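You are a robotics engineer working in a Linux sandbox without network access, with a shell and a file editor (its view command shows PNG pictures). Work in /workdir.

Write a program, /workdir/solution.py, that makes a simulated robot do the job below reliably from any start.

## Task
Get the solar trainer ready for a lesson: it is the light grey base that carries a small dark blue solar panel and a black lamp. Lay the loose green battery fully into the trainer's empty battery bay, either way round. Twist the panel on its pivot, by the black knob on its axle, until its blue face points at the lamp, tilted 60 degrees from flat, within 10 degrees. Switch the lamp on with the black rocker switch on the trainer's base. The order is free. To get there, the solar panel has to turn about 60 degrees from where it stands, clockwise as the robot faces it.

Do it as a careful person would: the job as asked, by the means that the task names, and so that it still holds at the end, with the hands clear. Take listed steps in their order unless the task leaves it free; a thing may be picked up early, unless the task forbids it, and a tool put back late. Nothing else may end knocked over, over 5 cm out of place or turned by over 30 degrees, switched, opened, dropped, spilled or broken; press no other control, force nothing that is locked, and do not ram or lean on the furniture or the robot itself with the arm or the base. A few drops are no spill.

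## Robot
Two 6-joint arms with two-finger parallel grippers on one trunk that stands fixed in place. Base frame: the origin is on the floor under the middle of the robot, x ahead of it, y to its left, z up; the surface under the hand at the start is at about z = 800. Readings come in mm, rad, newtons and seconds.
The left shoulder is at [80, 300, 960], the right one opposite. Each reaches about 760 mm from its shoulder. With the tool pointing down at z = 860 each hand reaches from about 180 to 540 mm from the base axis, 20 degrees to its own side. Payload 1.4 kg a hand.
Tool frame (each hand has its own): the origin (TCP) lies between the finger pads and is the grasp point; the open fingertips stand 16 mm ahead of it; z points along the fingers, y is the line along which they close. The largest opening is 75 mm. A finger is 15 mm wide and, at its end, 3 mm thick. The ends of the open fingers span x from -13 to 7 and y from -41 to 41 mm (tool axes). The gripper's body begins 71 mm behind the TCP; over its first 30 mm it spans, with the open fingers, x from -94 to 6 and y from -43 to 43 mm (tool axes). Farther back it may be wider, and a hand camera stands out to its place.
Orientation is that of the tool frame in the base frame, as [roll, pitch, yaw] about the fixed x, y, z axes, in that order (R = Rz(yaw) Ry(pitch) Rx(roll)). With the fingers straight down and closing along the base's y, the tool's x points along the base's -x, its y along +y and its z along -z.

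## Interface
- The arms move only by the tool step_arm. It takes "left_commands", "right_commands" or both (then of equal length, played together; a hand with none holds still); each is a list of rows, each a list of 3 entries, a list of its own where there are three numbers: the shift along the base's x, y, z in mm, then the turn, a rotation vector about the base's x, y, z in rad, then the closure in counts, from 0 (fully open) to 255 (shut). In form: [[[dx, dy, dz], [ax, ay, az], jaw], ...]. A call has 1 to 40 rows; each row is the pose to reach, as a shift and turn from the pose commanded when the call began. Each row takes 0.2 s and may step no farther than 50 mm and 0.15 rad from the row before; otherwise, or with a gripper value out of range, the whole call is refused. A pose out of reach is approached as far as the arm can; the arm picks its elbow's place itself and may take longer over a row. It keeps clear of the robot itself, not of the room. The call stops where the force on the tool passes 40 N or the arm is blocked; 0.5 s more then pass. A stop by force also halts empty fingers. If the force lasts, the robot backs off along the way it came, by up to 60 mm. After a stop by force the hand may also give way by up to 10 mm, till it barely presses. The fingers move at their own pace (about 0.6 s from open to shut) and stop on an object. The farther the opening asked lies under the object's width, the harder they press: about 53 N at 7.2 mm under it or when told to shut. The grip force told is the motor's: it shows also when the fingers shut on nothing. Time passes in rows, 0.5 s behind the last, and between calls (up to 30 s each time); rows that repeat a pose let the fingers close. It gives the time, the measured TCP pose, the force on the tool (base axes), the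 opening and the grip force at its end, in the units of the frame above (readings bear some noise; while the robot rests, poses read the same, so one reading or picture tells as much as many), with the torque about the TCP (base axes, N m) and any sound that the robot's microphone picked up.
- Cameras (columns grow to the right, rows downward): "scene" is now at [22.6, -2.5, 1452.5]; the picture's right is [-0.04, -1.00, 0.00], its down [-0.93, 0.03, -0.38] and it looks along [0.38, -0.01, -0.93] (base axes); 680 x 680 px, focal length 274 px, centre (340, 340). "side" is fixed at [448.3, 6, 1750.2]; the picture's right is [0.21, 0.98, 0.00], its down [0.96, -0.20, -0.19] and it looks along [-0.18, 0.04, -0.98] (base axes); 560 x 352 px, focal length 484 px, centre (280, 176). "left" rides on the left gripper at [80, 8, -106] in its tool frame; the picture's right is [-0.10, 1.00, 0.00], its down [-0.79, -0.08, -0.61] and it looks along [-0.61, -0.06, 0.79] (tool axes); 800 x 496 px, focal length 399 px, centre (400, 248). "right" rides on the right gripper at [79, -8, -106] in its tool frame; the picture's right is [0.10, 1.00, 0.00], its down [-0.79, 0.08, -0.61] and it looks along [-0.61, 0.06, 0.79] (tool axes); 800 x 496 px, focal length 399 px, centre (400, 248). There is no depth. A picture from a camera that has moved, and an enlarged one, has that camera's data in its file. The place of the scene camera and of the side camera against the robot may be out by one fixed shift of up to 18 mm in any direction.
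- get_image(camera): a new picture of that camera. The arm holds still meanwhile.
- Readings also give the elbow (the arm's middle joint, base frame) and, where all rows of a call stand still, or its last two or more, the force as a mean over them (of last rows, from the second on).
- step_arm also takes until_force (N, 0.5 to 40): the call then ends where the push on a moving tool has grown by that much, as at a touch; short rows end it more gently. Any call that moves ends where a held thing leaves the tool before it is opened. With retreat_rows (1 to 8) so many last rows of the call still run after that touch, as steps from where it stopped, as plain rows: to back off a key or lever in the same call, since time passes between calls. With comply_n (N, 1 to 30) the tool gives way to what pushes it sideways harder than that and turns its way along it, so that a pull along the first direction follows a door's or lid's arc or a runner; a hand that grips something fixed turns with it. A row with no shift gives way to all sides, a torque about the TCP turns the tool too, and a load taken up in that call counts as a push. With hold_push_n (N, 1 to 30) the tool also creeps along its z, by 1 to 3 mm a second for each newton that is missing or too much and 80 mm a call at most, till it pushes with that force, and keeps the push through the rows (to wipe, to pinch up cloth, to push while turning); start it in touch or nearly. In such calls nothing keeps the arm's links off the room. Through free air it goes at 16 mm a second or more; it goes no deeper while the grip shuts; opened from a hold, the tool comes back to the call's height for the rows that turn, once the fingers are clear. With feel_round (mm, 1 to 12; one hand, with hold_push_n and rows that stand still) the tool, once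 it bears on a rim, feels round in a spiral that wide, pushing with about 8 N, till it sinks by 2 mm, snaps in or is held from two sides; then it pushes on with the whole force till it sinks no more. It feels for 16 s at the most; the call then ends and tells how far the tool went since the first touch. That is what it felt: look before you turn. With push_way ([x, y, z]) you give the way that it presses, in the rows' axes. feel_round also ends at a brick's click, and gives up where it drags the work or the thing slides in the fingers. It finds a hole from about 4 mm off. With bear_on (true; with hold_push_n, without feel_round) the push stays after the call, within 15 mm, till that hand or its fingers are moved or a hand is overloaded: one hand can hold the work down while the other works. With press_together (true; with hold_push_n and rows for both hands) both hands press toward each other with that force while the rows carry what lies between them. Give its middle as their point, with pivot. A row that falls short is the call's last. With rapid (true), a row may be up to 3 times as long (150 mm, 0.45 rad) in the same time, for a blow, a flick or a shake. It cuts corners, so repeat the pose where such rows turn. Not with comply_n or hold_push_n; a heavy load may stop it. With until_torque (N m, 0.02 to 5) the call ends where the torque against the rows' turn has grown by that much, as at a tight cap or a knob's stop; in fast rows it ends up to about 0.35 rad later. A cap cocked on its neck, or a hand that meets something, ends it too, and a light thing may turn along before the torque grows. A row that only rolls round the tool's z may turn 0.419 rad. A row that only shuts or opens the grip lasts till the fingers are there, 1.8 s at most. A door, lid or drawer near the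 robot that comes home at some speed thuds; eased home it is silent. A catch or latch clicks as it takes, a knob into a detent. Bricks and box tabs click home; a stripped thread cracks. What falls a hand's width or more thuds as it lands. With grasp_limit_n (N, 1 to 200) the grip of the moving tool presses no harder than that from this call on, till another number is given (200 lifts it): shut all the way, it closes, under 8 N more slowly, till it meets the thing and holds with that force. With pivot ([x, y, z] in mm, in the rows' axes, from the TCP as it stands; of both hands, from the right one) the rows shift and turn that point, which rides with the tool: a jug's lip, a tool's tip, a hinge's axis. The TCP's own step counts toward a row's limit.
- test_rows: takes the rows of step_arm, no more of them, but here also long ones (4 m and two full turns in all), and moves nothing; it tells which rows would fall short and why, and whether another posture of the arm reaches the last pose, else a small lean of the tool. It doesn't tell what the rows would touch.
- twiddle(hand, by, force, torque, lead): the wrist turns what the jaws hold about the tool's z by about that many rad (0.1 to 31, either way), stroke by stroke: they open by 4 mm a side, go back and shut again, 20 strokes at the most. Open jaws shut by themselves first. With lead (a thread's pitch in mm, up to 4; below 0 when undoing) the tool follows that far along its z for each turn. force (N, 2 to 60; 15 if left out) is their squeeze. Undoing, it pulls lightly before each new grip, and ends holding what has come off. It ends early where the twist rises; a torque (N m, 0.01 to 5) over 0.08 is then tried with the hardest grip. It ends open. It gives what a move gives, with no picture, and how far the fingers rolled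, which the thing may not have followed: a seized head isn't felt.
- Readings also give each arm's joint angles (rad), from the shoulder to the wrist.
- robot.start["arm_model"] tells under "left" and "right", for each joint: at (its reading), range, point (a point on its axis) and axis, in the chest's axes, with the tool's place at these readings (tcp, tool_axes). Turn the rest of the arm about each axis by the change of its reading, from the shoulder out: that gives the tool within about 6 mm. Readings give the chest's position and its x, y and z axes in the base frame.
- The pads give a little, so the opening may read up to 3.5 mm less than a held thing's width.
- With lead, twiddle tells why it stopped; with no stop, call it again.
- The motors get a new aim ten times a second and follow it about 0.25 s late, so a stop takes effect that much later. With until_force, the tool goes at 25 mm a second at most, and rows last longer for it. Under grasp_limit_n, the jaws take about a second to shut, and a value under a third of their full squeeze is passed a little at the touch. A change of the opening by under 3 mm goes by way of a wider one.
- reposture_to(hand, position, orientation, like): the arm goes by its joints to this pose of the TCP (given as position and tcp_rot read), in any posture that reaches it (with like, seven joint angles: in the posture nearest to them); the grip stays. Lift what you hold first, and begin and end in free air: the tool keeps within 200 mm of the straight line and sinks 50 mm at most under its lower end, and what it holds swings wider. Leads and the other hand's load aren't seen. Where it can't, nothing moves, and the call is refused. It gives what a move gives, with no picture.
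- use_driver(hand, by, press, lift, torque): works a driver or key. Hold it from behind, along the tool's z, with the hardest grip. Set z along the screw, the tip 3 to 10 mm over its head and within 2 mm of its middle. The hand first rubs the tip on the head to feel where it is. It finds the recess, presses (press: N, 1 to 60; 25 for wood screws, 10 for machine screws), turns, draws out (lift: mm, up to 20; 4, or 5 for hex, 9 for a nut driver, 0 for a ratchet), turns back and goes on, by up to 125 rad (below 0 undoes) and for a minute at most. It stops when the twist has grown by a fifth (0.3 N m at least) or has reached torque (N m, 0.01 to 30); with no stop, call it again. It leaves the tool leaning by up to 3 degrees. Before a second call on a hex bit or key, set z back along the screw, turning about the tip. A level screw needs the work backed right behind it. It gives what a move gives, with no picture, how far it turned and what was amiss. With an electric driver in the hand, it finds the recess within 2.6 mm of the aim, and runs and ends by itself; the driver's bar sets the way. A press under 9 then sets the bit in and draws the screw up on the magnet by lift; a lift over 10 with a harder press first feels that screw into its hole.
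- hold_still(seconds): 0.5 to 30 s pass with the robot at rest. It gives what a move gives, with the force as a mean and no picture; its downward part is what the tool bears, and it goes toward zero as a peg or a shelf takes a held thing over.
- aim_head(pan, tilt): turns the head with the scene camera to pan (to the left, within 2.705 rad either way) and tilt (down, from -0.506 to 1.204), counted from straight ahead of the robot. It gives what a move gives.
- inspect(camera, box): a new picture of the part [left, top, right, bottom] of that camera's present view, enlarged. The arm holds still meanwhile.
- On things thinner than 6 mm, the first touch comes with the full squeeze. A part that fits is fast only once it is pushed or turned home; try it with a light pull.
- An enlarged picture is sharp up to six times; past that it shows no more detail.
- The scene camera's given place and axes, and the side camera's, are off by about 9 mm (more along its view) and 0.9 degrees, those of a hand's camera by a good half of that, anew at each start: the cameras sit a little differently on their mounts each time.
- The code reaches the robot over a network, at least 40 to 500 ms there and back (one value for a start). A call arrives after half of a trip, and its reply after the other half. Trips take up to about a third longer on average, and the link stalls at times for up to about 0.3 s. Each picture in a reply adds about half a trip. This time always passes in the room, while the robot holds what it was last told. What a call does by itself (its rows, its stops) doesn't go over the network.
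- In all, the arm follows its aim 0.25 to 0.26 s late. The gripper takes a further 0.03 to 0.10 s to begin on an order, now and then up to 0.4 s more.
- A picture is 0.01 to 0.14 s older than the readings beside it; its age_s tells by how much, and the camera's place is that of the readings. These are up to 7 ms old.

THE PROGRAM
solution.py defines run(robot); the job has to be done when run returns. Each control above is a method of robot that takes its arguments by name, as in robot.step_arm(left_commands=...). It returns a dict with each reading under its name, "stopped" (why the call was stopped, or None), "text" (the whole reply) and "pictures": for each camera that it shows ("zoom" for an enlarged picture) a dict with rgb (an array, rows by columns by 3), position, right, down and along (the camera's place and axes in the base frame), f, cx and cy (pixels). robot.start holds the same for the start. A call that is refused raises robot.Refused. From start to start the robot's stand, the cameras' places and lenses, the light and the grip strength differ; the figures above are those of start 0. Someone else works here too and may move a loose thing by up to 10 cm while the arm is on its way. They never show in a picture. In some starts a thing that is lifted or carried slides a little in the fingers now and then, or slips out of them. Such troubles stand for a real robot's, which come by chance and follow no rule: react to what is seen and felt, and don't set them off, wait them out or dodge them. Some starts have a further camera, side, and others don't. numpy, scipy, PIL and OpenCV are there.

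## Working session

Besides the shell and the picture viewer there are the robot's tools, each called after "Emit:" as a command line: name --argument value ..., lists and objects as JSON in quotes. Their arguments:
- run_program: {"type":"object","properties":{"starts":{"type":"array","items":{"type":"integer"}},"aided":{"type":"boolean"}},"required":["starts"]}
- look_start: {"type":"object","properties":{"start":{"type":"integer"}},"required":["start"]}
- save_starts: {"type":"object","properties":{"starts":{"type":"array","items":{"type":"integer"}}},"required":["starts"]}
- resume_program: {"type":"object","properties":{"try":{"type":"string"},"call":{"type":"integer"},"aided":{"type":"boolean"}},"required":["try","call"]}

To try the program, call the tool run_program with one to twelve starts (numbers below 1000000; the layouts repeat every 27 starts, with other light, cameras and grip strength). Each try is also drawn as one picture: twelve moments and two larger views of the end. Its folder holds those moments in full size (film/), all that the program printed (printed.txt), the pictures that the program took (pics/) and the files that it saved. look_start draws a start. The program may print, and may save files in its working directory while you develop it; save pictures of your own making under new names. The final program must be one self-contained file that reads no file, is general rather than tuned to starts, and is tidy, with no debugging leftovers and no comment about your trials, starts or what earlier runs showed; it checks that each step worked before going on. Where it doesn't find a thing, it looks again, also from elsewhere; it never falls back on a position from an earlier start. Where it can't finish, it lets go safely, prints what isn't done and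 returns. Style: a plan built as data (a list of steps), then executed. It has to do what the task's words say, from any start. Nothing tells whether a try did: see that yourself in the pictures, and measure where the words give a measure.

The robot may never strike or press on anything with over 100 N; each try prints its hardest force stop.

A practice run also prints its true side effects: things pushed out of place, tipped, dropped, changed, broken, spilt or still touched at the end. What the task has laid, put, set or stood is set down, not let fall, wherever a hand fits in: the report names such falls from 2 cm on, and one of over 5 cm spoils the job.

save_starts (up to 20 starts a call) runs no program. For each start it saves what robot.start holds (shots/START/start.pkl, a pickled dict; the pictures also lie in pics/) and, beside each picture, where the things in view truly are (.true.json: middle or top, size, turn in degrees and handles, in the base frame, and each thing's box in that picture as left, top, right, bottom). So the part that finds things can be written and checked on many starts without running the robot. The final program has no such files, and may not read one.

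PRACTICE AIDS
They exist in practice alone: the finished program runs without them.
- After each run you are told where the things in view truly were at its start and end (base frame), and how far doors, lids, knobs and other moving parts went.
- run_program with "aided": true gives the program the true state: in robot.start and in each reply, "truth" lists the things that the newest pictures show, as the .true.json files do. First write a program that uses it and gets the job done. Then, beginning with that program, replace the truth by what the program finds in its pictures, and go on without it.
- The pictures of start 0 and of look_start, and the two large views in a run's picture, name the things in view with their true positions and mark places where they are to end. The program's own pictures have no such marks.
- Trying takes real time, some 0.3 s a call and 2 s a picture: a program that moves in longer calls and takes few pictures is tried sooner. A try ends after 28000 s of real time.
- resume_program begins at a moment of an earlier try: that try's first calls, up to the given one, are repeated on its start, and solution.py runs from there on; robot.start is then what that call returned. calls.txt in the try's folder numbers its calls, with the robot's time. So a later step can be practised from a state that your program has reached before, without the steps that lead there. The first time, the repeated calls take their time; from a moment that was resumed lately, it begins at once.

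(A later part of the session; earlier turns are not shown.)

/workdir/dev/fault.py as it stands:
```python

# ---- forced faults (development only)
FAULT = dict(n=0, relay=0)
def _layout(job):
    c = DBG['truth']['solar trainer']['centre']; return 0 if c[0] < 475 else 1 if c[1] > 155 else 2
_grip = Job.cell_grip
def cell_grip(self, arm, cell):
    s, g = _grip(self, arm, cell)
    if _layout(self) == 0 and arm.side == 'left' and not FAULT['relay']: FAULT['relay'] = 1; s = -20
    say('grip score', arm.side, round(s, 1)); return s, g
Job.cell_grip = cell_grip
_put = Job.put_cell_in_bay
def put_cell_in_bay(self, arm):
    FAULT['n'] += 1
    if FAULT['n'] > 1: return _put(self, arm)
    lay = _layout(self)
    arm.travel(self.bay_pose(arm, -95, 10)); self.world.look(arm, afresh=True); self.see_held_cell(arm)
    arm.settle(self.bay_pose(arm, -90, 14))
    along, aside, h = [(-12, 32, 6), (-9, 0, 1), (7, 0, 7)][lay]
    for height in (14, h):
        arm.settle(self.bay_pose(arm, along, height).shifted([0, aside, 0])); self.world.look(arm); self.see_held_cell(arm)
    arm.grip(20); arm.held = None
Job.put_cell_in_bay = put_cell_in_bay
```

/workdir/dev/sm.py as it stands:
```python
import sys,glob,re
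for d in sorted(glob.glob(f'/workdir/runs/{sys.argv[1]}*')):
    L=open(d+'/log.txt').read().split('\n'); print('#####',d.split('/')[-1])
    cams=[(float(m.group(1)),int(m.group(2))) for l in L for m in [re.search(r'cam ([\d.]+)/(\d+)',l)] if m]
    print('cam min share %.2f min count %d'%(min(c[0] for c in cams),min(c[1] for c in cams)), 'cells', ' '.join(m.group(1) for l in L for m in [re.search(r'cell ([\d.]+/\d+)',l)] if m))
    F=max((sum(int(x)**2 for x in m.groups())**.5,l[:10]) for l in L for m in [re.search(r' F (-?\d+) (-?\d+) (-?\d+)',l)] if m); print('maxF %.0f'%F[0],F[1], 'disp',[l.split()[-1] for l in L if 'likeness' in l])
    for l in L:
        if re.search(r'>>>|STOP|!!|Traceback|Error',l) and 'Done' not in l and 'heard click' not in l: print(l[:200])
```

```bash
cd /workdir/dev; python sm.py 012 | grep -v "^cam" | cut -c1-200; awk '/^\[(1[1-9]|2[0-9]|3[0-6]) /' ../runs/012_start12/log.txt | grep -v "settled" | cut -c1-100; grep -h "==\|score" ../runs/012_start12/log.txt | cut -c1-50 | tr '\n' ' '; for s in 10 11; do grep -B1 "== push" ../runs/012_start$s/log.txt | head -1| cut -c1-120; done
```

```text
##### 012_start10
maxF 8 [13 22s]   disp ['1.000', '0.996', '0.686', '0.686']
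##### 012_start11
maxF 10 [93 175s]  disp ['1.000', '0.997', '0.768', '0.768']
##### 012_start12
maxF 8 [36 75s]   disp ['1.000', '0.997', '0.689', '0.689']
[11 17s]    l 12 [ 68.1 -88.3  -5.2] tip [-109.5  129.1  147.3] F -4 0 -1 w 39.8
[12 17s] cam 0.93/393 [-3.9 14.4  2.5] [-1.2  0.9  0.9] panel 0.2
[13 24s]    l 25 [163.7 -42.  -30. ] tip [ 51.6  93.4 126.4] F -7 -2 -1 w 39.8
[14 24s] cam 0.93/244 [ 1.8 -0.2  0.6] [-0.1  0.3 -0.4] panel 0.2
[15 27s]    l 9 [  2.2 -15.3 -25.8] tip [ 57.2  80.2 104.1] F 0 1 1 w 39.8
[16 28s]    l 4 [-3.1  2.2 -2.1] tip [53.5 79.6 97.8] F 2 1 0 w 39.8
[17 30s]    l 4 [-0.4  0.1  1.2] tip [52.2 79.7 99.3] F -3 1 0 w 39.8
[18 30s] cam 0.89/212 [-0.1  1.6  0.1] [0.1 0.  0.3] panel 0.2
[19 33s]    l 7 [  1.6 -15.1 -16. ] tip [53.8 68.8 86.6] F 1 1 1 w 39.8
[20 35s]    l 4 [ 2.  -0.4  2.7] tip [55.2 67.5 87.7] F -4 -1 0 w 39.8
[21 36s]    l 4 [1.3 2.6 3.4] tip [56.7 68.9 85.8] F 3 1 0 w 39.8
[22 36s] cam 0.88/186 [ 0.5 -0.4 -0.4] [ 0.1  0.  -0.3] panel 0.2
[23 39s]    l 6 [  0.4 -12.5 -11.4] tip [58.2 56.9 80.6] F 0 1 1 w 39.8
[24 42s]    l 4 [0. 0. 0.] tip [57.8 56.4 79.5] F -1 0 0 w 23.0
[24 42s] grip (0,) 23.0 28.5 tip [56.9 56.3 79.4]
[25 42s] cam 0.84/152 [0.  1.2 0.1] [-0.  -0.   0.1] panel 0.2
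[26 46s]    l 17 [-0.  -5.   2.9] tip [58.9 60.6 80.3] F -5 1 0 w 22.9
[27 46s] cam 0.98/380 [-1.8 -1.5 -1.5] [ 0.2 -0.2  0.3] panel 39.0
[28 50s]    l 11 [-0.  -3.2 -0. ] tip [58.  61.6 80.5] F -6 3 0 w 22.9
[29 50s] cam 0.99/293 [-0.2 -0.6 -1.7] [-0.  -0.1  0. ] panel 59.7
[30 53s]    l 4 [0. 0. 0.] tip [58.2 61.8 79.5] F 0 -1 0 w 40.2
[30 53s] grip (40.0,) 40.2 0.1 tip [57.2 61.8 79.4]
[30 53s] == clear_hands
[31 57s]    l 12 [-21.6 -29.3  48.3] tip [ 35.5  32.7 115.4] F 0 2 -2 w 40.2
[32 62s]    l 22 [-209.1  191.1   39.8] tip [-175.   216.2  159.8] F -1 -1 -2 w 40.2
[33 62s] cam 0.78/633 [-0.4 -0.5 -0.2] [ 0. -0.  0.] panel 59.7
[33 62s] panel 66.1 66.0
[34 66s]    l 12 [ 68.9 -86.4 -11. ] tip [-107.5  129.9  150.9] F -4 2 -1 w 40.2
[35 66s] cam 0.64/350 [-2.6 -6.3  8.3] [1.  0.3 0.7] panel 66.1
[36 75s]    l 23 [159.7 -70.7 -18.9] tip [ 49.3  54.5 141.3] F -8 1 -2 w 40.2
[9 10s] == clear_hands [30 53s] == clear_hands [51 98s] == clear_hands [57 107s] grip score left -20 [57 107s] grip score right 10.0 [71 135s] == set_cell_down [77 149s] == clear_hands [82 158s] grip score left 10.0 [82 158s] grip score right 10.0 [109 206s] == clear_hands [114 213s] grip score left 5.4 [114 213s] grip score right 1.0 [128 239s] == put_cell_in_bay [152 273s] == clear_hands [182 331s] == clear_hands [73 111s] cell 0.92/130 [-38.  -44.6  37. ] yaw 0.8 tilt -4.2 true [-41. -45.  40.] -91.0 83
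[69 122s] cell 0.89/126 [-22.1 -44.8  37. ] yaw -3.9 tilt 9.4 true [-24. -45.  41.] -91.0 98
```

```bash
cd /workdir/dev; wc -l p*.py dbg.py fault.py; cat p0_head.py
```

```text
    9 p0_head.py
  256 p1_vision.py
   93 p2_models.py
  218 p3_arm.py
  216 p4_world.py
  353 p5_job.py
   24 play.py
   78 dbg.py
   23 fault.py
 1270 total
import re
from collections import namedtuple
from itertools import product

import cv2
import numpy as np
from scipy.spatial import ConvexHull
from scipy.spatial.transform import Rotation
```

```bash
cd /workdir/dev; cat p5_job.py
```

```text
# ---------------------------------------------------------------- the job

PANEL_GOAL = 60.
KNOB_GRIP = np.array([1., 0., 9.])       # the tool point that grips the knob's axis
KNOB_GAP = 40.                           # the opening round the knob
CELL_GRIP = np.array([-1., 0., 11.])     # the tool point that grips the cell's axis
CELL_GAP = 28.                           # the opening round a cell that lies free
BAY_LEAN = -17.                          # degrees that the hand leans away from the lamp over the bay
BAY_DIP = 14.                            # degrees that the cell's far end dips as it goes in
HANDOVER = np.array([-135., -165., CELL_RADIUS])      # on the bench before the trainer, in reach of both arms
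LOOKOUTS = {'left': Pose([-110, 130, 160], attitude(-25, 10, 0)), 'right': Pose([-120, -240, 150], attitude(25, 10, 0))}


def lowest_tip(tool, width):
    return min(tool(FINGER_END + side * width / 2 * Y_AXIS)[:, 2].min() for side in (-1, 1))


def raised_to(tool, width, height):
    """The pose, lifted as far as the fingertips need to stay above this height."""
    return tool.shifted(max(0, height - lowest_tip(tool, width)) * Z_AXIS)


def slope_of(cell):
    """The degrees by which a cell rises toward the trainer's +x."""
    return np.degrees(np.arcsin(cell.R[2, 0])) * np.sign(cell.R[0, 0])


def lies_along_bay(cell):
    return abs(cell.p[0] - BAY[0]) < 16 and abs(cell.p[1] - BAY[1]) < 4 and abs(cell.R[1, 0]) < .17


class Job:
    def __init__(self, robot):
        self.world = World(robot)
        self.left, self.right = self.world.arms['left'], self.world.arms['right']
        self.cell = None            # where the head last saw the green cell
        self.idle_display = None    # what the display showed before the lamp was on

    def attempt(self, action, *arguments):
        """Tells whether an action came to its end without trouble, and did not answer no."""
        try:
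            return action(*arguments) is not False
        except (Trouble, self.world.robot.Refused) as trouble:
            print(f'{action.__name__.replace("_", " ")}: {trouble}')
            return False

    def carry_out(self, step):
        for _ in range(step.tries):
            if self.attempt(step.done, self):
                return True
            self.attempt(step.do, self)
            self.clear_hands()
        return self.attempt(step.done, self)

    # ---- getting ready and getting clear

    def rest_pose(self, arm):
        return self.world.trainer.inverse() @ RESTS[arm.side]

    def is_ready(self):
        return self.idle_display is not None

    def get_ready(self):
        for arm in (self.left, self.right):
            rest = self.rest_pose(arm)
            arm.move(Pose([*arm.tool.p[:2], rest.p[2] - 30], rest.R), rest, step=25.)
            for pitch in (0, .15, -.2):
                if not arm.mount:
                    arm.settle(rest.nudged([0, 0, 0, 0, pitch, 0]), within=30, rounds=1)
                    self.world.calibrate(arm)
            if not arm.mount:
                raise Trouble(f'the {arm.side} camera does not make out the fingers')
        self.world.find_trainer()
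        self.idle_display = self.world.display_face()

    def look_out(self, arm, width):
        """Takes the hand to where its camera sees the whole trainer, which sets the arm's pose right."""
        arm.travel(LOOKOUTS[arm.side], width)
        return self.world.look(arm, afresh=True)

    def let_go(self, arm):
        """Lowers the held cell onto whatever lies under it."""
        try:
            arm.follow(poses_between(arm.tool, arm.tool.shifted(-arm.tool.p[2] * Z_AXIS), 4, 1), until_force=10)
        finally:
            arm.held = None
            arm.grip(20)

    def go_to_rest(self, arm):
        if arm.tool.p[2] < 110 and not self.attempt(arm.withdraw):
            arm.move(arm.tool.shifted(40 * Z_AXIS), step=6.)
        arm.travel(self.rest_pose(arm))

    def clear_hands(self):
        """Sets down what a hand still holds, and brings both hands to rest."""
        for arm in (self.left, self.right):
            if arm.holds_cell and not self.attempt(self.set_cell_down, arm) and arm.holds_cell:
                self.attempt(self.let_go, arm)
            arm.held = None
            for _ in range(2):
                if self.is_ready() and np.linalg.norm(arm.tool.p - self.rest_pose(arm).p) > 50:
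                    self.attempt(self.go_to_rest, arm)

    # ---- the panel

    def panel_is_set(self):
        return bool(abs(self.world.measure_panel() - PANEL_GOAL) < 6)

    def knob_grip(self, arm):
        """The grip on the knob that leaves most room and reach while the panel turns to its angle."""
        panel, options = self.world.panel, []
        for pitch, behind in product((6, 9, 12, 15, 18, 21, 25), (40, 48, 56, 64)):
            grip, *later = [tool_pose(KNOB + 4.5 * X_AXIS, attitude(0, pitch, angle - behind), KNOB_GRIP)
                            for angle in np.linspace(panel, PANEL_GOAL + 3, 3)]
            slack = arm.survey([*later[::-1], grip, backed_off(grip, 50).shifted(10 * Z_AXIS)], KNOB_GAP)[1]
            room = min(arm.survey([grip], width, ignore=('knob',))[0] for width in (2 * KNOB_RADIUS, KNOB_GAP))
            options.append((min(room, 8) + 60 * min(slack - .17, 0) - .1 * abs(behind - 52), grip))
        score, grip = max(options, key=lambda option: option[0])
        if score < -8:
            raise Trouble('the knob is out of reach')
        return grip

    def turn_knob(self, arm):
        """Turns the gripped knob until the hand's camera sees the panel at its angle."""
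        world = self.world
        for _ in range(4):
            angle = np.clip(PANEL_GOAL - world.panel, -40, 40)
            start = arm.tool
            arc = [start.nudged([0, 0, 0, np.radians(a), 0, 0], KNOB) for a in np.linspace(0, angle, 2 + int(abs(angle) / 3))[1:]]
            arc = [pose for pose in arc if arm.survey([pose], arm.width)[1] > 0]
            if abs(angle) < 2 or not arc:
                break
            arm.move(*arc)
            world.panel += np.degrees(change_between(start, arm.tool)[3])
            world.look(arm, afresh=True, panel_spread=10)

    def twist_panel(self):
        world, arm = self.world, self.left
        self.look_out(arm, KNOB_GAP)
        grip = self.knob_grip(arm)
        arm.travel(backed_off(grip, 50).shifted(10 * Z_AXIS))
        world.look(arm, afresh=True)
        for distance in (30, 14):
            arm.settle(backed_off(grip, distance), within=2)
            world.look(arm, needed=False)
        arm.settle(grip, within=1.5)
        try:
            arm.grip(0, force=30)
            if abs(arm.width - 2 * KNOB_RADIUS) > 5:
                raise Trouble('the fingers missed the knob')
            world.look(arm, needed=False)
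            self.turn_knob(arm)
        finally:
            arm.grip(KNOB_GAP)

    # ---- picking the cell up

    def cell_is_in(self):
        world = self.world
        self.cell = None
        world.overview()
        self.cell = world.spot_cell('scene', Sight(world.picture('scene'), world.head, []))
        return bool(self.cell and lies_along_bay(self.cell) and abs(self.cell.p[0] - BAY[0]) < 4.5 and abs(slope_of(self.cell)) < 3.5)

    def seek_cell(self):
        """Looks for the cell with the hands' cameras, from both sides of the trainer."""
        for arm in (self.right, self.left):
            cell = self.world.spot_cell(arm.side, self.look_out(arm, CELL_GAP))
            self.go_to_rest(arm)
            if cell:
                return cell
        raise Trouble('the cell is not to be seen')

    def cell_grip(self, arm, cell):
        """The best grip on a lying cell, after its score; below zero it is a poor one."""
        options = []
        for flip in (0, 180):
            lengthwise = cell.R @ about(Z_AXIS, flip)
            for pitch, roll in product((27, 34, 21), (0, -7, 7, -14, 14)):
                deep = tool_pose(cell.p, lengthwise @ attitude(0, pitch, roll), CELL_GRIP)
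                grip = raised_to(deep, CELL_GAP, cell.p[2] - CELL_RADIUS)
                room, slack = arm.survey([grip.shifted(height * Z_AXIS) for height in (40, 25, 10)], CELL_GAP)
                awkward = .15 * abs(pitch - 27) + .4 * abs(roll) + 15 * max(0, -lengthwise[0, 0])
                options.append((10 + 3 * min(room - 9, 0) + 60 * min(slack - .2, 0) - awkward, grip))
        return max(options, key=lambda option: option[0])

    def see_lying_cell(self, arm, guess, doubt):
        cell, fit = self.world.fit_cell(self.world.close_look(arm, guess), guess, np.array([4, 4, 2, .04, .06]) * doubt)
        if fit.share < .35 or fit.count < 35:
            raise Trouble('the cell is no longer where it was')
        return cell

    def see_held_cell(self, arm):
        guess = arm.tool @ arm.held
        cell, fit = self.world.fit_cell(self.world.close_look(arm, guess), guess, [6, 2, 4, .2, .03])
        if not arm.holds_cell or fit.share < .5 or fit.count < 20:
            raise Trouble('the cell is not where the fingers held it')
        arm.held = arm.tool.inverse() @ cell

    def pick_cell(self, arm, cell, grip):
        in_cell = cell.inverse() @ grip
        arm.travel(grip.shifted(40 * Z_AXIS), width=CELL_GAP)
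        for patch in self.world.green_patches(self.world.look(arm, afresh=True, needed=False)):
            if np.linalg.norm(patch.p - cell.p) < 30:
                cell = cell.shifted((patch.p - cell([GREEN_MIDDLE, 0, 0])) * [1, 1, 0])
                break
        for height, doubt in ((18, 3), (7, 1), (0, 1)):
            cell = self.see_lying_cell(arm, cell, doubt)
            arm.settle((cell @ in_cell).shifted(height * Z_AXIS), within=1.5, rounds=2)
        arm.grip(0, force=30)
        arm.held = arm.tool.inverse() @ cell
        if not arm.holds_cell:
            arm.grip(CELL_GAP)
            raise Trouble('the fingers missed the cell')
        arm.settle(arm.tool.shifted(20 * Z_AXIS), rounds=1)
        self.see_held_cell(arm)

    # ---- laying the cell down

    def laying_pose(self, arm, place, dip, lean):
        """The tool's pose that holds the cell along x, its far end dipped to the level of this place."""
        axis = arm.held.R[:, 0] * -np.sign(arm.held.R[0, 0])
        R = attitude(0, np.clip(np.degrees(np.arctan2(axis[2], -axis[0])) - dip, 3, 36), lean)
        R = about(Z_AXIS, -np.degrees(np.arctan2((R @ axis)[1], (R @ axis)[0]))) @ R
        return tool_pose(place + abs((R @ axis)[2]) * CELL_LENGTH / 2 * Z_AXIS, R, arm.held.p)

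    def set_cell_down(self, arm):
        def over_bench(height):
            return raised_to(self.laying_pose(arm, HANDOVER, 0, 0), CELL_GAP, 0).shifted(height * Z_AXIS)

        if arm.survey([arm.tool], arm.width)[0] < 8:
            arm.settle(arm.tool.shifted(14 * Z_AXIS), rounds=1)
        arm.travel(over_bench(25))
        self.world.look(arm, afresh=True, needed=False)
        self.attempt(self.see_held_cell, arm)
        for height in (8, 0):
            arm.settle(over_bench(height), within=2, rounds=2)
        arm.held = None
        arm.grip(CELL_GAP)

    def bay_pose(self, arm, along, height):
        """The tool's pose that holds the cell with its far end dipped into the bay, shifted along it and up."""
        pose = raised_to(self.laying_pose(arm, BAY + 1.5 * Z_AXIS, BAY_DIP, BAY_LEAN), 18, BAY_RIM + .5)
        cell = pose @ arm.held
        if abs(slope_of(cell) + BAY_DIP) > 8 or cell.p[2] > BAY[2] + 16 or min(arm.survey([pose.shifted(12 * Z_AXIS)], 20)) < 0:
            raise Trouble('the cell has slid too far in the fingers')
        return pose.shifted([along, 0, height])

    def put_cell_in_bay(self, arm):
        """Lowers the cell's far end into the bay, slides it up to the bay's end and lets the near end down."""
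        arm.travel(self.bay_pose(arm, -95, 10))
        self.world.look(arm, afresh=True)
        self.see_held_cell(arm)
        for along, height, within in ((-90, 13, 4), (-3, 13, 2), (-3, 6, 1.2), (-3, 0, 1.5), (3, 0, 1.5)):
            for _ in range(2):
                arm.settle(self.bay_pose(arm, along, height), within, rounds=3 if height else 2)
                self.world.look(arm)
                self.see_held_cell(arm)
                miss = self.bay_pose(arm, along, height)(arm.held.p) - arm.tool(arm.held.p)
                if (abs(miss) < np.array([1.5, 1, 2.5]) + within).all():
                    break
        if miss[0] > 4 or abs(miss[1]) > 4 or miss[2] < -7:
            raise Trouble('the cell does not go into the bay')
        arm.held = None
        arm.grip(20)

    def push_cell_home(self, arm, cell):
        """Pushes a cell that rides on an end of the bay along it with shut fingers, until it drops in."""
        way = -np.sign(slope_of(cell)) if abs(slope_of(cell)) > 3.5 else np.sign(BAY[0] - cell.p[0])
        R = attitude(0, 13, BAY_LEAN)
        edge = FINGER_END[(way * FINGER_END @ R[0]).argmax()] * [1, 0, 1]

        def behind_end(middle, gap, height):
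            return tool_pose([middle - way * (CELL_LENGTH / 2 + gap), cell.p[1], height], R, edge)

        arm.travel(tool_pose([-110, BAY[1], 75], R, edge), width=0)
        self.world.look(arm, afresh=True)
        for height in (62, 50, 41):
            arm.settle(behind_end(cell.p[0], 16, height), within=1.5)
            self.world.look(arm)
        arm.settle(behind_end(BAY[0], 0, 41), within=1.5, rounds=2)
        arm.move(behind_end(BAY[0], 8, 52), step=6.)

    def lay_cell(self):
        """One try: the left hand lays the cell in; where it can't reach it, the right hand first brings it nearer."""
        cell = self.cell or self.seek_cell()
        if lies_along_bay(cell):
            return self.push_cell_home(self.left, cell)
        (score, grip), (other_score, other_grip) = self.cell_grip(self.left, cell), self.cell_grip(self.right, cell)
        if max(score, other_score) < -25:
            raise Trouble('the cell is out of reach')
        if score < min(5, other_score - 3):
            self.look_out(self.right, CELL_GAP)
            self.pick_cell(self.right, cell, other_grip)
            return self.set_cell_down(self.right)
        self.pick_cell(self.left, cell, grip)
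        return self.put_cell_in_bay(self.left)

    # ---- the lamp

    def lamp_is_on(self):
        """The display, which reads zero while the panel is unlit, shows something else."""
        likeness = cv2.matchTemplate(self.world.display_face(), self.idle_display[4:-4, 4:-4], cv2.TM_CCOEFF_NORMED).max()
        return bool(likeness < .87)

    def press_switch(self):
        """Presses the rocker's raised end with the shut fingertips, a little farther each time, until it clicks."""
        world, arm = self.world, self.right
        R = attitude(-30, -5, 40)
        heights = FINGER_END @ R[2]
        tip = FINGER_END[heights < heights.min() + 1].mean(0)
        touch = tool_pose(Pose(ROCKER, about(Y_AXIS, -ROCKER_TILT))([8, 0, 4]), R, tip)
        above = backed_off(touch, 25).shifted(14 * Z_AXIS)
        beside = tool_pose(touch(WRIST) + [-25, -15, 75], attitude(-15, 5, 15), WRIST)
        self.look_out(arm, 0)
        arm.travel(beside)
        world.look(arm, afresh=True)
        world.sounds.clear()
        pushed = 0
        try:
            for pose in (above, touch.shifted(12 * Z_AXIS), touch.shifted(6 * Z_AXIS)):
                arm.settle(pose, within=1.2)
                world.look(arm)
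            while 'click' not in world.sounds and pushed < 44 and arm.tool.p[2] > touch.p[2] - 8:
                arm.move(arm.tool.shifted(-4 * Z_AXIS))
                pushed += 4
        finally:
            arm.move(arm.tool.shifted((pushed + 14) * Z_AXIS), step=8.)
            arm.move(above, beside, step=8.)


Step = namedtuple('Step', 'goal do done tries')
READY = Step('the trainer is found', Job.get_ready, Job.is_ready, 3)
PLAN = [
    Step('the panel faces the lamp at 60 degrees', Job.twist_panel, Job.panel_is_set, 3),
    Step('the green battery lies in its bay', Job.lay_cell, Job.cell_is_in, 7),
    Step('the lamp is on', Job.press_switch, Job.lamp_is_on, 2),
]


def run(robot):
    job = Job(robot)
    undone = [READY, *PLAN]
    if job.carry_out(READY):
        for _ in range(2):
            for step in PLAN:
                if step in undone:
                    job.carry_out(step)
            undone = [step for step in PLAN if not job.attempt(step.done, job)]
            if not undone:
                print('Done: ' + '; '.join(step.goal for step in PLAN))
                return
    print('Not done: ' + '; '.join(step.goal for step in undone))
```

```bash
cd /workdir/dev; cat p3_arm.py
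```

```text
# ---------------------------------------------------------------- the arms

FRICTION_LAG = np.array([3.5, 7, 5, 6, 5, 4]) * 1e-3     # how far each joint trails its aim (rad)
LEVER = 200.                                             # the mm that weigh as much as one rad


class Trouble(Exception):
    """A try at a step went wrong; the text says how."""


def change_between(start, end):
    return np.r_[end.p - start.p, rotvec_of(end.R @ start.R.T)]


def poses_between(start, end, step, step_turn):
    change = change_between(start, end)
    count = int(max(1, np.ceil(np.linalg.norm(change[:3]) / step), np.ceil(np.linalg.norm(change[3:]) / step_turn)))
    return [start.nudged(change * (i + 1) / count) for i in range(count)]


def poses_along(stops, step=15., step_turn=.12):
    return [pose for a, b in zip(stops, stops[1:]) for pose in poses_between(a, b, step, step_turn)]


def joint_turns(slopes, change):
    """The small turns of the joints that give the tool this change."""
    weights = np.repeat([1, LEVER], 3)
    slopes = slopes * weights[:, None]
    return np.linalg.solve(slopes.T @ slopes + 50 * np.eye(slopes.shape[1]), slopes.T @ (change * weights))


class Chain:
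    """The kinematics of one arm in the robot's base frame."""

    def __init__(self, model, chest):
        self.joints = [i for i, axis in enumerate(model['axis']) if np.any(axis)]
        self.at, self.limits, points, axes = (np.array(model[key], float)[self.joints]
                                              for key in ('at', 'range', 'point', 'axis'))
        self.points, self.axes = chest(points), unit(axes) @ chest.R.T
        self.tool = chest @ Pose(model['tcp'], Rotation.from_matrix(np.array(model['tool_axes']).T).as_matrix())

    def forward(self, angles):
        """The tool's pose, a point on each joint's axis, and the tool's change by each joint."""
        link, points, axes = Pose(), [], []
        for point, axis, spin in zip(self.points, self.axes, turn(self.axes * (angles - self.at)[:, None])):
            points.append(link(point))
            axes.append(link.R @ axis)
            link = link @ Pose(point - spin @ point, spin)
        tool = link @ self.tool
        return tool, np.array(points), np.hstack([np.cross(axes, tool.p - points), axes]).T

    def solve(self, target, angles):
        """The joint angles nearest to a tool pose, from a guess, and their slack (rad).

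        The slack is how far the nearest joint is from its limit, or the elbow from being
        stretched; it is below zero where the pose is out of reach.
        """
        for _ in range(20):
            tool, _, slopes = self.forward(angles)
            error = change_between(tool, target)
            miss = np.linalg.norm(error[:3]) / LEVER + np.linalg.norm(error[3:])
            if miss < .004:
                return angles, min(abs(angles[:, None] - self.limits).min(), (angles[2] - .5) / 2)
            turns = joint_turns(slopes, error)
            angles = np.clip(angles + turns * min(1, .4 / abs(turns).max()), *self.limits.T)
        return angles, -miss


class Arm:
    """One arm. Its poses are true poses in the trainer's frame: the readings, set right by the hand's camera."""

    def __init__(self, world, side):
        self.world, self.side = world, side
        start = world.robot.start
        self.chain = Chain(start['arm_model'][side], Pose(start['chest position'], np.array(start['chest axes']).T))
        self.offset, self.twist = np.zeros(3), np.eye(3)
        self.lag = np.zeros(6)
        self.mount = None       # the camera in tool axes
        self.held = None        # the held cell in tool axes
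        self.jaw = 0

    def reading(self, name):
        return self.world.readings[f'{self.side}_{name}']

    @property
    def width(self):
        return self.reading('width')

    @property
    def holds_cell(self):
        return self.held is not None and 9 < self.width < 17

    @property
    def angles(self):
        return np.array(self.reading('joint angles'))[self.chain.joints]

    @property
    def read_pose(self):
        return Pose(self.reading('position'), Rotation.from_euler('xyz', self.reading('tcp_rot')).as_matrix())

    @property
    def tool(self):
        read = self.world.trainer.inverse() @ self.read_pose
        return Pose(read.p + self.offset, self.twist @ read.R)

    @property
    def slopes(self):
        return np.kron(np.eye(2), self.world.trainer.R.T) @ self.chain.forward(self.angles)[2]

    @property
    def shoulder(self):
        return self.world.trainer.inverse()(self.chain.points[0])

    def set_right(self, tool):
        read = self.world.trainer.inverse() @ self.read_pose
        self.offset, self.twist = tool.p - read.p, tool.R @ read.R.T

    def aim_jaws(self, width):
        self.jaw = int(np.clip(round(255 * (1 - width / 75)), 0, 255))

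    def follow(self, poses, **options):
        """Plays the poses as rows; a stop on the way is trouble."""
        now, axes = self.tool, self.world.trainer.R
        for batch in (poses[first:first + 40] for first in range(0, len(poses), 40)):
            rows = [[*(change_between(now, pose).reshape(2, 3) @ axes.T).tolist(), self.jaw] for pose in batch]
            reply = self.world.call('step_arm', **{f'{self.side}_commands': rows}, **options)
            if reply['stopped']:
                self.lag = np.zeros(6)
                raise Trouble(reply['stopped'])
            now = batch[-1]
        self.lag = np.clip(self.lag + joint_turns(self.slopes, change_between(self.tool, now)), -FRICTION_LAG, FRICTION_LAG)

    def move(self, *targets, step=12., step_turn=.07):
        self.follow(poses_along([self.tool, *targets], step, step_turn) + [targets[-1]] * 3)

    def settle(self, target, within=1., rounds=3):
        """Moves until the fingertips have got there, leading each joint by as much as it trails."""
        for _ in range(rounds):
            error = change_between(self.tool, target)
            if np.linalg.norm(target(FINGERTIPS) - self.tool(FINGERTIPS)) < within and np.linalg.norm(error[3:]) < .025:
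                break
            lead = np.clip(joint_turns(self.slopes, error) / .002, -1, 1) * FRICTION_LAG - self.lag
            self.move(target.nudged(self.slopes @ lead), step=6.)

    def grip(self, width, force=None):
        self.aim_jaws(width)
        self.follow([self.tool] * 4, **({'grasp_limit_n': force} if force else {}))

    def survey(self, poses, width, ignore=()):
        """The least room round the arm (mm) and the least slack of its joints (rad) over these poses."""
        cloud = np.vstack([pose(solid.points[::2]) for solid, pose in hand_parts(Pose(), width)]
                          + [solid.points for solid in CAMERA_MOUNT]
                          + ([self.held(solid.points[::20]) for solid in (CELL_GREEN, CELL_GOLD)] if self.held else []))
        bulk = np.r_[np.zeros(len(cloud)), [36] * 2, [48] * 2, [42] * 3]
        into_trainer, points, slack, angles = self.world.trainer.inverse(), [], np.inf, self.angles
        for pose in poses:
            angles, here = self.chain.solve(self.world.trainer @ Pose(pose.p - self.offset, self.twist.T @ pose.R), angles)
            slack = min(slack, here)
            if slack < -.1:
                return -100., slack
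            _, joints, slopes = self.chain.forward(angles)
            elbow, wrist_joint = into_trainer(joints[2:4]) + self.offset
            wrist, housing = pose(WRIST), into_trainer.R @ slopes[3:, 4]
            housing = -housing * np.sign(housing @ pose.R[:, 0])
            points += [pose(cloud), wrist + 20 * housing, wrist + 45 * housing, (wrist + wrist_joint) / 2,
                       wrist_joint + np.outer([0, .25, .5, .75], elbow - wrist_joint)]
        points = np.vstack(points)
        gaps = [points[:, 2]] + [solid.distance(placed.inverse()(points))
                                 for solid, placed in self.world.parts if solid.name not in ignore]
        return (np.min(gaps, 0).reshape(len(poses), -1) - bulk).min(), slack

    def drawn_in(self, pose):
        """The pose moved toward the shoulder, where the arm can swing without sweeping over the bench."""
        outward = (pose(WRIST) - self.shoulder) * [1, 1, 0]
        return pose.shifted(unit(outward) * min(0, 240 - np.linalg.norm(outward)) + max(0, 130 - pose.p[2]) * Z_AXIS)

    def take_route(self, routes, width, enough, end_room=None, **pace):
        """Follows the first route with enough room and slack, else the one that comes nearest."""
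        options, widest = [], max(width, self.width)
        for route in routes:
            room, slack = self.survey(poses_along([self.tool, *route]), widest)
            margin = min(room - enough, 100 * (slack - .06))
            if end_room:
                margin = min(margin, (self.survey(route[-1:], widest)[0] - end_room) / 4)
            options.append((margin, room, route))
            if margin >= 0:
                break
        _, room, route = max(options, key=lambda option: option[0])
        if room < max(-20, min(enough, 3) - 3):
            raise Trouble(f'the {self.side} arm has no clear way')
        if not self.held:
            self.aim_jaws(width)
        self.move(*route, **pace)

    def travel(self, target, width=None):
        now, width = self.tool, self.width if width is None else width

        def ahead_of_trainer(pose):
            return pose.shifted(X_AXIS * min(0, -150 - pose.p[0]))

        ends = [[now, target], [now, backed_off(target, 60)], [backed_off(now, 60), target],
                [now.shifted(40 * Z_AXIS), target.shifted(40 * Z_AXIS)]]
        bends = [lambda pose: pose, ahead_of_trainer]
        if not self.held and np.linalg.norm(target.p - now.p) > 150:
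            bends = [self.drawn_in, ahead_of_trainer]
        routes = ([a, bend(a), bend(b), b, target] for (a, b), bend in product(ends, bends))
        enough = min(18., self.survey([now, target], max(width, self.width))[0] - 2)
        self.take_route(routes, width, enough, step=14. if self.held else 25., step_turn=.1)

    def withdraw(self):
        """Backs the hand off along its fingers, turned about their tips as far as reach and room ask."""
        now = self.tool
        ways = sorted(product((40, 60, 80), (0, 10, 20), (0, -15, 15, -30, 30)), key=lambda way: np.abs(way) @ [.2, 1, 1])
        routes = ([backed_off(tool_pose(now(FINGERTIPS), about(X_AXIS, roll) @ now.R @ about(Y_AXIS, -pitch), FINGERTIPS), distance)]
                  for distance, pitch, roll in ways)
        self.take_route(routes, self.width, min(10., self.survey([now], self.width)[0] - 1.5), end_room=16., step=7.)
```

```bash
cd /workdir/dev; cat p4_world.py
```

```text
# ---------------------------------------------------------------- what the robot knows and sees

BENCH_HEIGHT = 800.
HEAD_AIMS = [(.1, 1.), (.45, .9), (-.35, .9), (.1, .7)]
RESTS = {'left': Pose([270, 360, 965], attitude(0, 15, 0)), 'right': Pose([250, -380, 950], attitude(0, 15, 0))}
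Sight = namedtuple('Sight', 'picture camera hiding')


class World:
    def __init__(self, robot):
        self.robot, self.readings = robot, dict(robot.start)
        self.trainer = Pose([0, 0, BENCH_HEIGHT])     # its frame in the robot's base frame
        self.head = None                              # the scene camera in the trainer's frame
        self.panel = 0.
        self.rocker = -ROCKER_TILT
        self.lenses = {}
        self.sounds = []
        self.arms = {side: Arm(self, side) for side in ('left', 'right')}

    def call(self, control, **arguments):
        reply = getattr(self.robot, control)(**arguments)
        self.readings.update(reply)
        self.sounds += re.findall(r'\w+', str(reply.get('heard') or ''))
        return reply

    @property
    def parts(self):
        return trainer_parts(self.panel, self.rocker)

    def picture(self, name):
        self.lenses[name] = Picture(self.call('get_image', camera=name)['pictures'][name])
        return self.lenses[name]

    def enlarged(self, name, camera, points):
        """An enlarged picture of the part of a camera's view that holds these points."""
        lens = self.lenses[name]
        spots = lens.pixels(camera, points)
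        low, high = spots.min(0), spots.max(0)
        size = lens.size * np.clip(((high - low) / lens.size).max(), 1 / 6, 1)
        corner = np.clip((low + high - size) / 2, 0, lens.size - size)
        return Picture(self.call('inspect', camera=name, box=[int(v) for v in (*corner, *(corner + size))])['pictures']['zoom'])

    def locate_camera(self, picture, guess, spread, search, hand=(), panel_spread=.01):
        """The camera's pose from the trainer's outlines, and the panel's angle; hand lists parts in the camera's axes."""
        def scene(v):
            camera = guess.nudged(v)
            return camera, trainer_parts(self.panel + v[6], self.rocker) + [(s, camera @ pose) for s, pose in hand]

        def fit_from(start):
            return fit_outlines([(picture, scene)], start, [spread[0]] * 3 + [spread[1]] * 3 + [panel_spread], TRAINER_CUES)

        shifts = [np.r_[sign * spread[0] * axis, 0, 0, 0, 0] for axis in guess.R.T for sign in (-1, 1)]
        rolls = [np.r_[0, 0, 0, share * spread[1] * guess.R[:, 2], 0] for share in (0, -1, 1)]
        fit = fit_from(np.zeros(7))
        for start in rolls + shifts if search else ():
            if fit.share > .88 and fit.count > 110 or fit.share > .6 and spread[0] < 5:
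                break
            aims = [np.r_[0, 0, 0, guess.R @ [dv, -du, 0] / picture.f, 0]
                    for du, dv in picture.best_shifts(*scene(start), TRAINER_CUES, search, 3)]
            fit = best_fit([fit] + [fit_from(start + aim) for aim in aims])
        return guess.nudged(fit.values), fit

    # ---- the scene camera

    def trainer_candidates(self, picture):
        """Poses in the base frame where a light grey patch of the base's size shows."""
        cell, xs, ys = 4., np.arange(100, 1000, 4.), np.arange(-700, 700, 4.)
        grid = np.stack([*np.meshgrid(xs, ys, indexing='ij'), np.full((len(xs), len(ys)), BENCH_HEIGHT + BASE_SIZE[2])], -1)
        top = cv2.remap(picture.rgb, picture.pixels(picture.told, grid).astype(np.float32), None, cv2.INTER_LINEAR).astype(np.float32)
        grey = ((top.max(2) - top.min(2) < .25 * top.max(2)) & (top.mean(2) > .6 * np.median(top.mean(2)))).astype(np.float32)
        offsets = np.stack(np.meshgrid(*[np.arange(-55, 56) * cell] * 2, indexing='ij'), -1)
        yaws, scores = np.arange(-90, 90, 4), []
        for yaw in yaws:
            outside = (abs(offsets @ about(Z_AXIS, yaw)[:2, :2]) - BASE_SIZE[:2] / 2).max(2)
            inner, ring = outside < 0, (outside > 10) & (outside < 35)
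            scores.append(cv2.filter2D(grey, -1, (inner / inner.sum() - ring / ring.sum()).astype(np.float32)))
        score, yaw, poses = np.max(scores, 0), yaws[np.argmax(scores, 0)], []
        for _ in range(3):
            i, j = np.unravel_index(score.argmax(), score.shape)
            poses.append(Pose([xs[i], ys[j], BENCH_HEIGHT], about(Z_AXIS, yaw[i, j])))
            score[max(0, i - 20):i + 20, max(0, j - 20):j + 20] = -1
        return poses

    def trainer_picture(self, camera):
        return self.enlarged('scene', camera, np.vstack([box([0, 0, 40], [200, 340, 80]), box([0, -110, 160], [90, 100, 80])]))

    def find_trainer(self):
        for pan, tilt in HEAD_AIMS:
            self.call('aim_head', pan=pan, tilt=tilt)
            whole = self.picture('scene')
            for place in self.trainer_candidates(whole):
                picture = self.trainer_picture(place.inverse() @ whole.told)
                for flip in (0, 180):
                    guess = (place @ Pose(R=about(Z_AXIS, flip))).inverse() @ whole.told
                    camera, fit = self.locate_camera(picture, guess, (40, .08), 70)
                    if fit.share > .55 and fit.count > 300:
                        heading = about(Z_AXIS, Rotation.from_matrix(whole.told.R @ camera.R.T).as_euler('xyz', True)[2])
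                        self.trainer = Pose([*(whole.told.p - heading @ camera.p)[:2], BENCH_HEIGHT], heading)
                        self.head = camera
                        for arm in self.arms.values():
                            arm.offset, arm.twist = np.zeros(3), np.eye(3)
                        return
        raise Trouble('the trainer is not to be seen')

    def overview(self):
        """A new enlarged picture of the trainer from the head; the trainer is sought anew if it has moved."""
        picture = self.trainer_picture(self.head)
        camera, fit = self.locate_camera(picture, self.head, (3, .005), 0)
        if fit.share < .5 or np.linalg.norm(camera(self.head.inverse()(BAY)) - BAY) > 4:
            self.find_trainer()
            return self.trainer_picture(self.head)
        self.head = camera
        return picture

    def measure_panel(self):
        picture = self.overview()
        views = [(picture, lambda v: (self.head, trainer_parts(v[0], self.rocker)))]
        fit = best_fit([fit_outlines(views, [angle], [200], ('face',)) for angle in range(0, 90, 8)])
        if fit.share < .5:
            raise Trouble("the panel's face is not to be seen")
        self.panel = fit.values[0]
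        return self.panel

    def display_face(self):
        """The display as seen from straight above, in grey, at two pixels to the mm."""
        self.overview()
        picture = self.enlarged('scene', self.head, box(DISPLAY, [40, 80, 2]))
        grid = DISPLAY + np.stack(np.meshgrid(np.arange(-10, 10, .5), np.arange(-30, 30, .5), [0]), -1)[:, :, 0]
        return cv2.remap(picture.cues['dark'], picture.pixels(self.head, grid).astype(np.float32), None, cv2.INTER_LINEAR)

    # ---- the hand cameras

    def calibrate(self, arm):
        """Finds how the camera sits on the hand from the outline of the open fingers."""
        picture = self.picture(arm.side)
        told, parts = arm.read_pose.inverse() @ picture.told, hand_parts(Pose(), arm.width)
        views, fits = [(picture, lambda v: (told.nudged(v), parts))], []
        for depth in (0, -7, 7):
            guess = told.shifted(depth * told.R[:, 2])
            for shift in picture.best_shifts(guess, parts, ('finger',), 40, 2):
                start = guess.p - told.p - told.R[:, :2] @ shift * np.linalg.norm(guess.p) / picture.f
                fits.append(fit_outlines(views, [*start, 0, 0, 0], [4] * 3 + [.005] * 3, ('finger',)))
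        fit = best_fit(fits)
        if fit.share > .7:
            arm.mount = told.nudged(fit.values)

    def look(self, arm, afresh=False, needed=True, panel_spread=.01):
        """Sets the arm's pose right by its camera's view of the trainer."""
        picture = self.picture(arm.side)
        hand = hand_parts(arm.mount.inverse(), arm.width) + (cell_parts(arm.mount.inverse() @ arm.held) if arm.held else [])
        camera, fit = self.locate_camera(picture, arm.tool @ arm.mount, (15, .06) if afresh else (4, .015),
                                         90 if afresh else 30, hand, panel_spread)
        if fit.share > .5 and fit.count > 70:
            arm.set_right(camera @ arm.mount.inverse())
            self.panel += fit.values[6]
        elif needed:
            raise Trouble(f'the {arm.side} camera does not make out the trainer')
        return Sight(picture, arm.tool @ arm.mount, hand_parts(arm.tool, arm.width))

    def close_look(self, arm, cell):
        """The hand camera's enlarged sight of the place where a cell is expected."""
        camera = arm.tool @ arm.mount
        return Sight(self.enlarged(arm.side, camera, cell(box([0, 0, 0], [80, 46, 20]))), camera, hand_parts(arm.tool, arm.width))

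    # ---- the cell

    def fit_cell(self, sight, guess, spread, search=8.):
        """The cell's pose from its outline, sought so many mm round a guess.

        spread gives the doubt of the guess in x, y, z (mm), tilt and heading (rad).
        """
        picture, camera, hiding = sight
        across = unit(np.cross(Z_AXIS, guess.R[:, 0]))

        def pose(v):
            return guess.nudged(np.r_[v[:3], across * v[3] + Z_AXIS * v[4]])

        def scene(v):
            return camera, cell_parts(pose(v)) + self.parts + hiding

        per_mm = picture.f / np.linalg.norm(guess.p - camera.p)
        shifts = picture.best_shifts(*scene(np.zeros(5)), CELL_CUES, search * per_mm, 2)
        starts = [np.zeros(3), *(shifts @ camera.R[:, :2].T / per_mm)]
        fit = best_fit([fit_outlines([(picture, scene)], [*start, 0, 0], spread, CELL_CUES) for start in starts])
        return pose(fit.values), fit

    def green_patches(self, sight):
        """Poses of the middles of level green rods, one for each green patch of about a cell's size."""
        picture, camera = sight.picture, sight.camera
        r, g, b = cv2.split(cv2.GaussianBlur(picture.rgb, (0, 0), .7).astype(np.float32))
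        count, labels = cv2.connectedComponents(((g > 1.35 * r + 6) & (g > 1.1 * b + 3)).astype(np.uint8))
        guesses = []
        for label in np.flatnonzero(np.bincount(labels.ravel(), minlength=count)[1:] >= 8) + 1:
            pixels = np.argwhere(labels == label)[:, ::-1]
            on_base = (abs(picture.on_level(camera, pixels.mean(0), BAY[2])[:2]) < BASE_SIZE[:2] / 2).all()
            level = BAY[2] if on_base else CELL_RADIUS
            points = picture.on_level(camera, pixels, level + .7 * CELL_RADIUS)
            variances, axes = np.linalg.eigh(np.cov(points[:, :2].T))
            if 18 < np.sqrt(12 * variances[1]) < 70 and 5 < np.sqrt(12 * max(variances[0], 0)) < 32:
                guesses.append(Pose([*points.mean(0)[:2], level], about(Z_AXIS, np.degrees(np.arctan2(axes[1, 1], axes[0, 1])))))
        return guesses

    def spot_cell(self, name, sight):
        """The pose of the green cell that lies nearest to the trainer in this camera's sight, or None."""
        for patch in sorted(self.green_patches(sight), key=lambda pose: np.linalg.norm(pose.p))[:5]:
            if np.linalg.norm(patch.p) > 600:
                break
            close = sight._replace(picture=self.enlarged(name, sight.camera, box(patch.p, [90, 90, 20])))
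            for rod in self.green_patches(close):
                spread = [10, 10, .3, .15 if rod.p[2] > BASE_SIZE[2] else .02, .4]
                options = [self.fit_cell(close, rod @ Pose(R=about(Z_AXIS, flip)) @ Pose([-GREEN_MIDDLE, 0, 0]), spread)
                           for flip in (0, 180)]
                cell, fit = max(options, key=lambda option: option[1].count)
                if fit.share > .55 and fit.count > 50:
                    return cell
        return None
```

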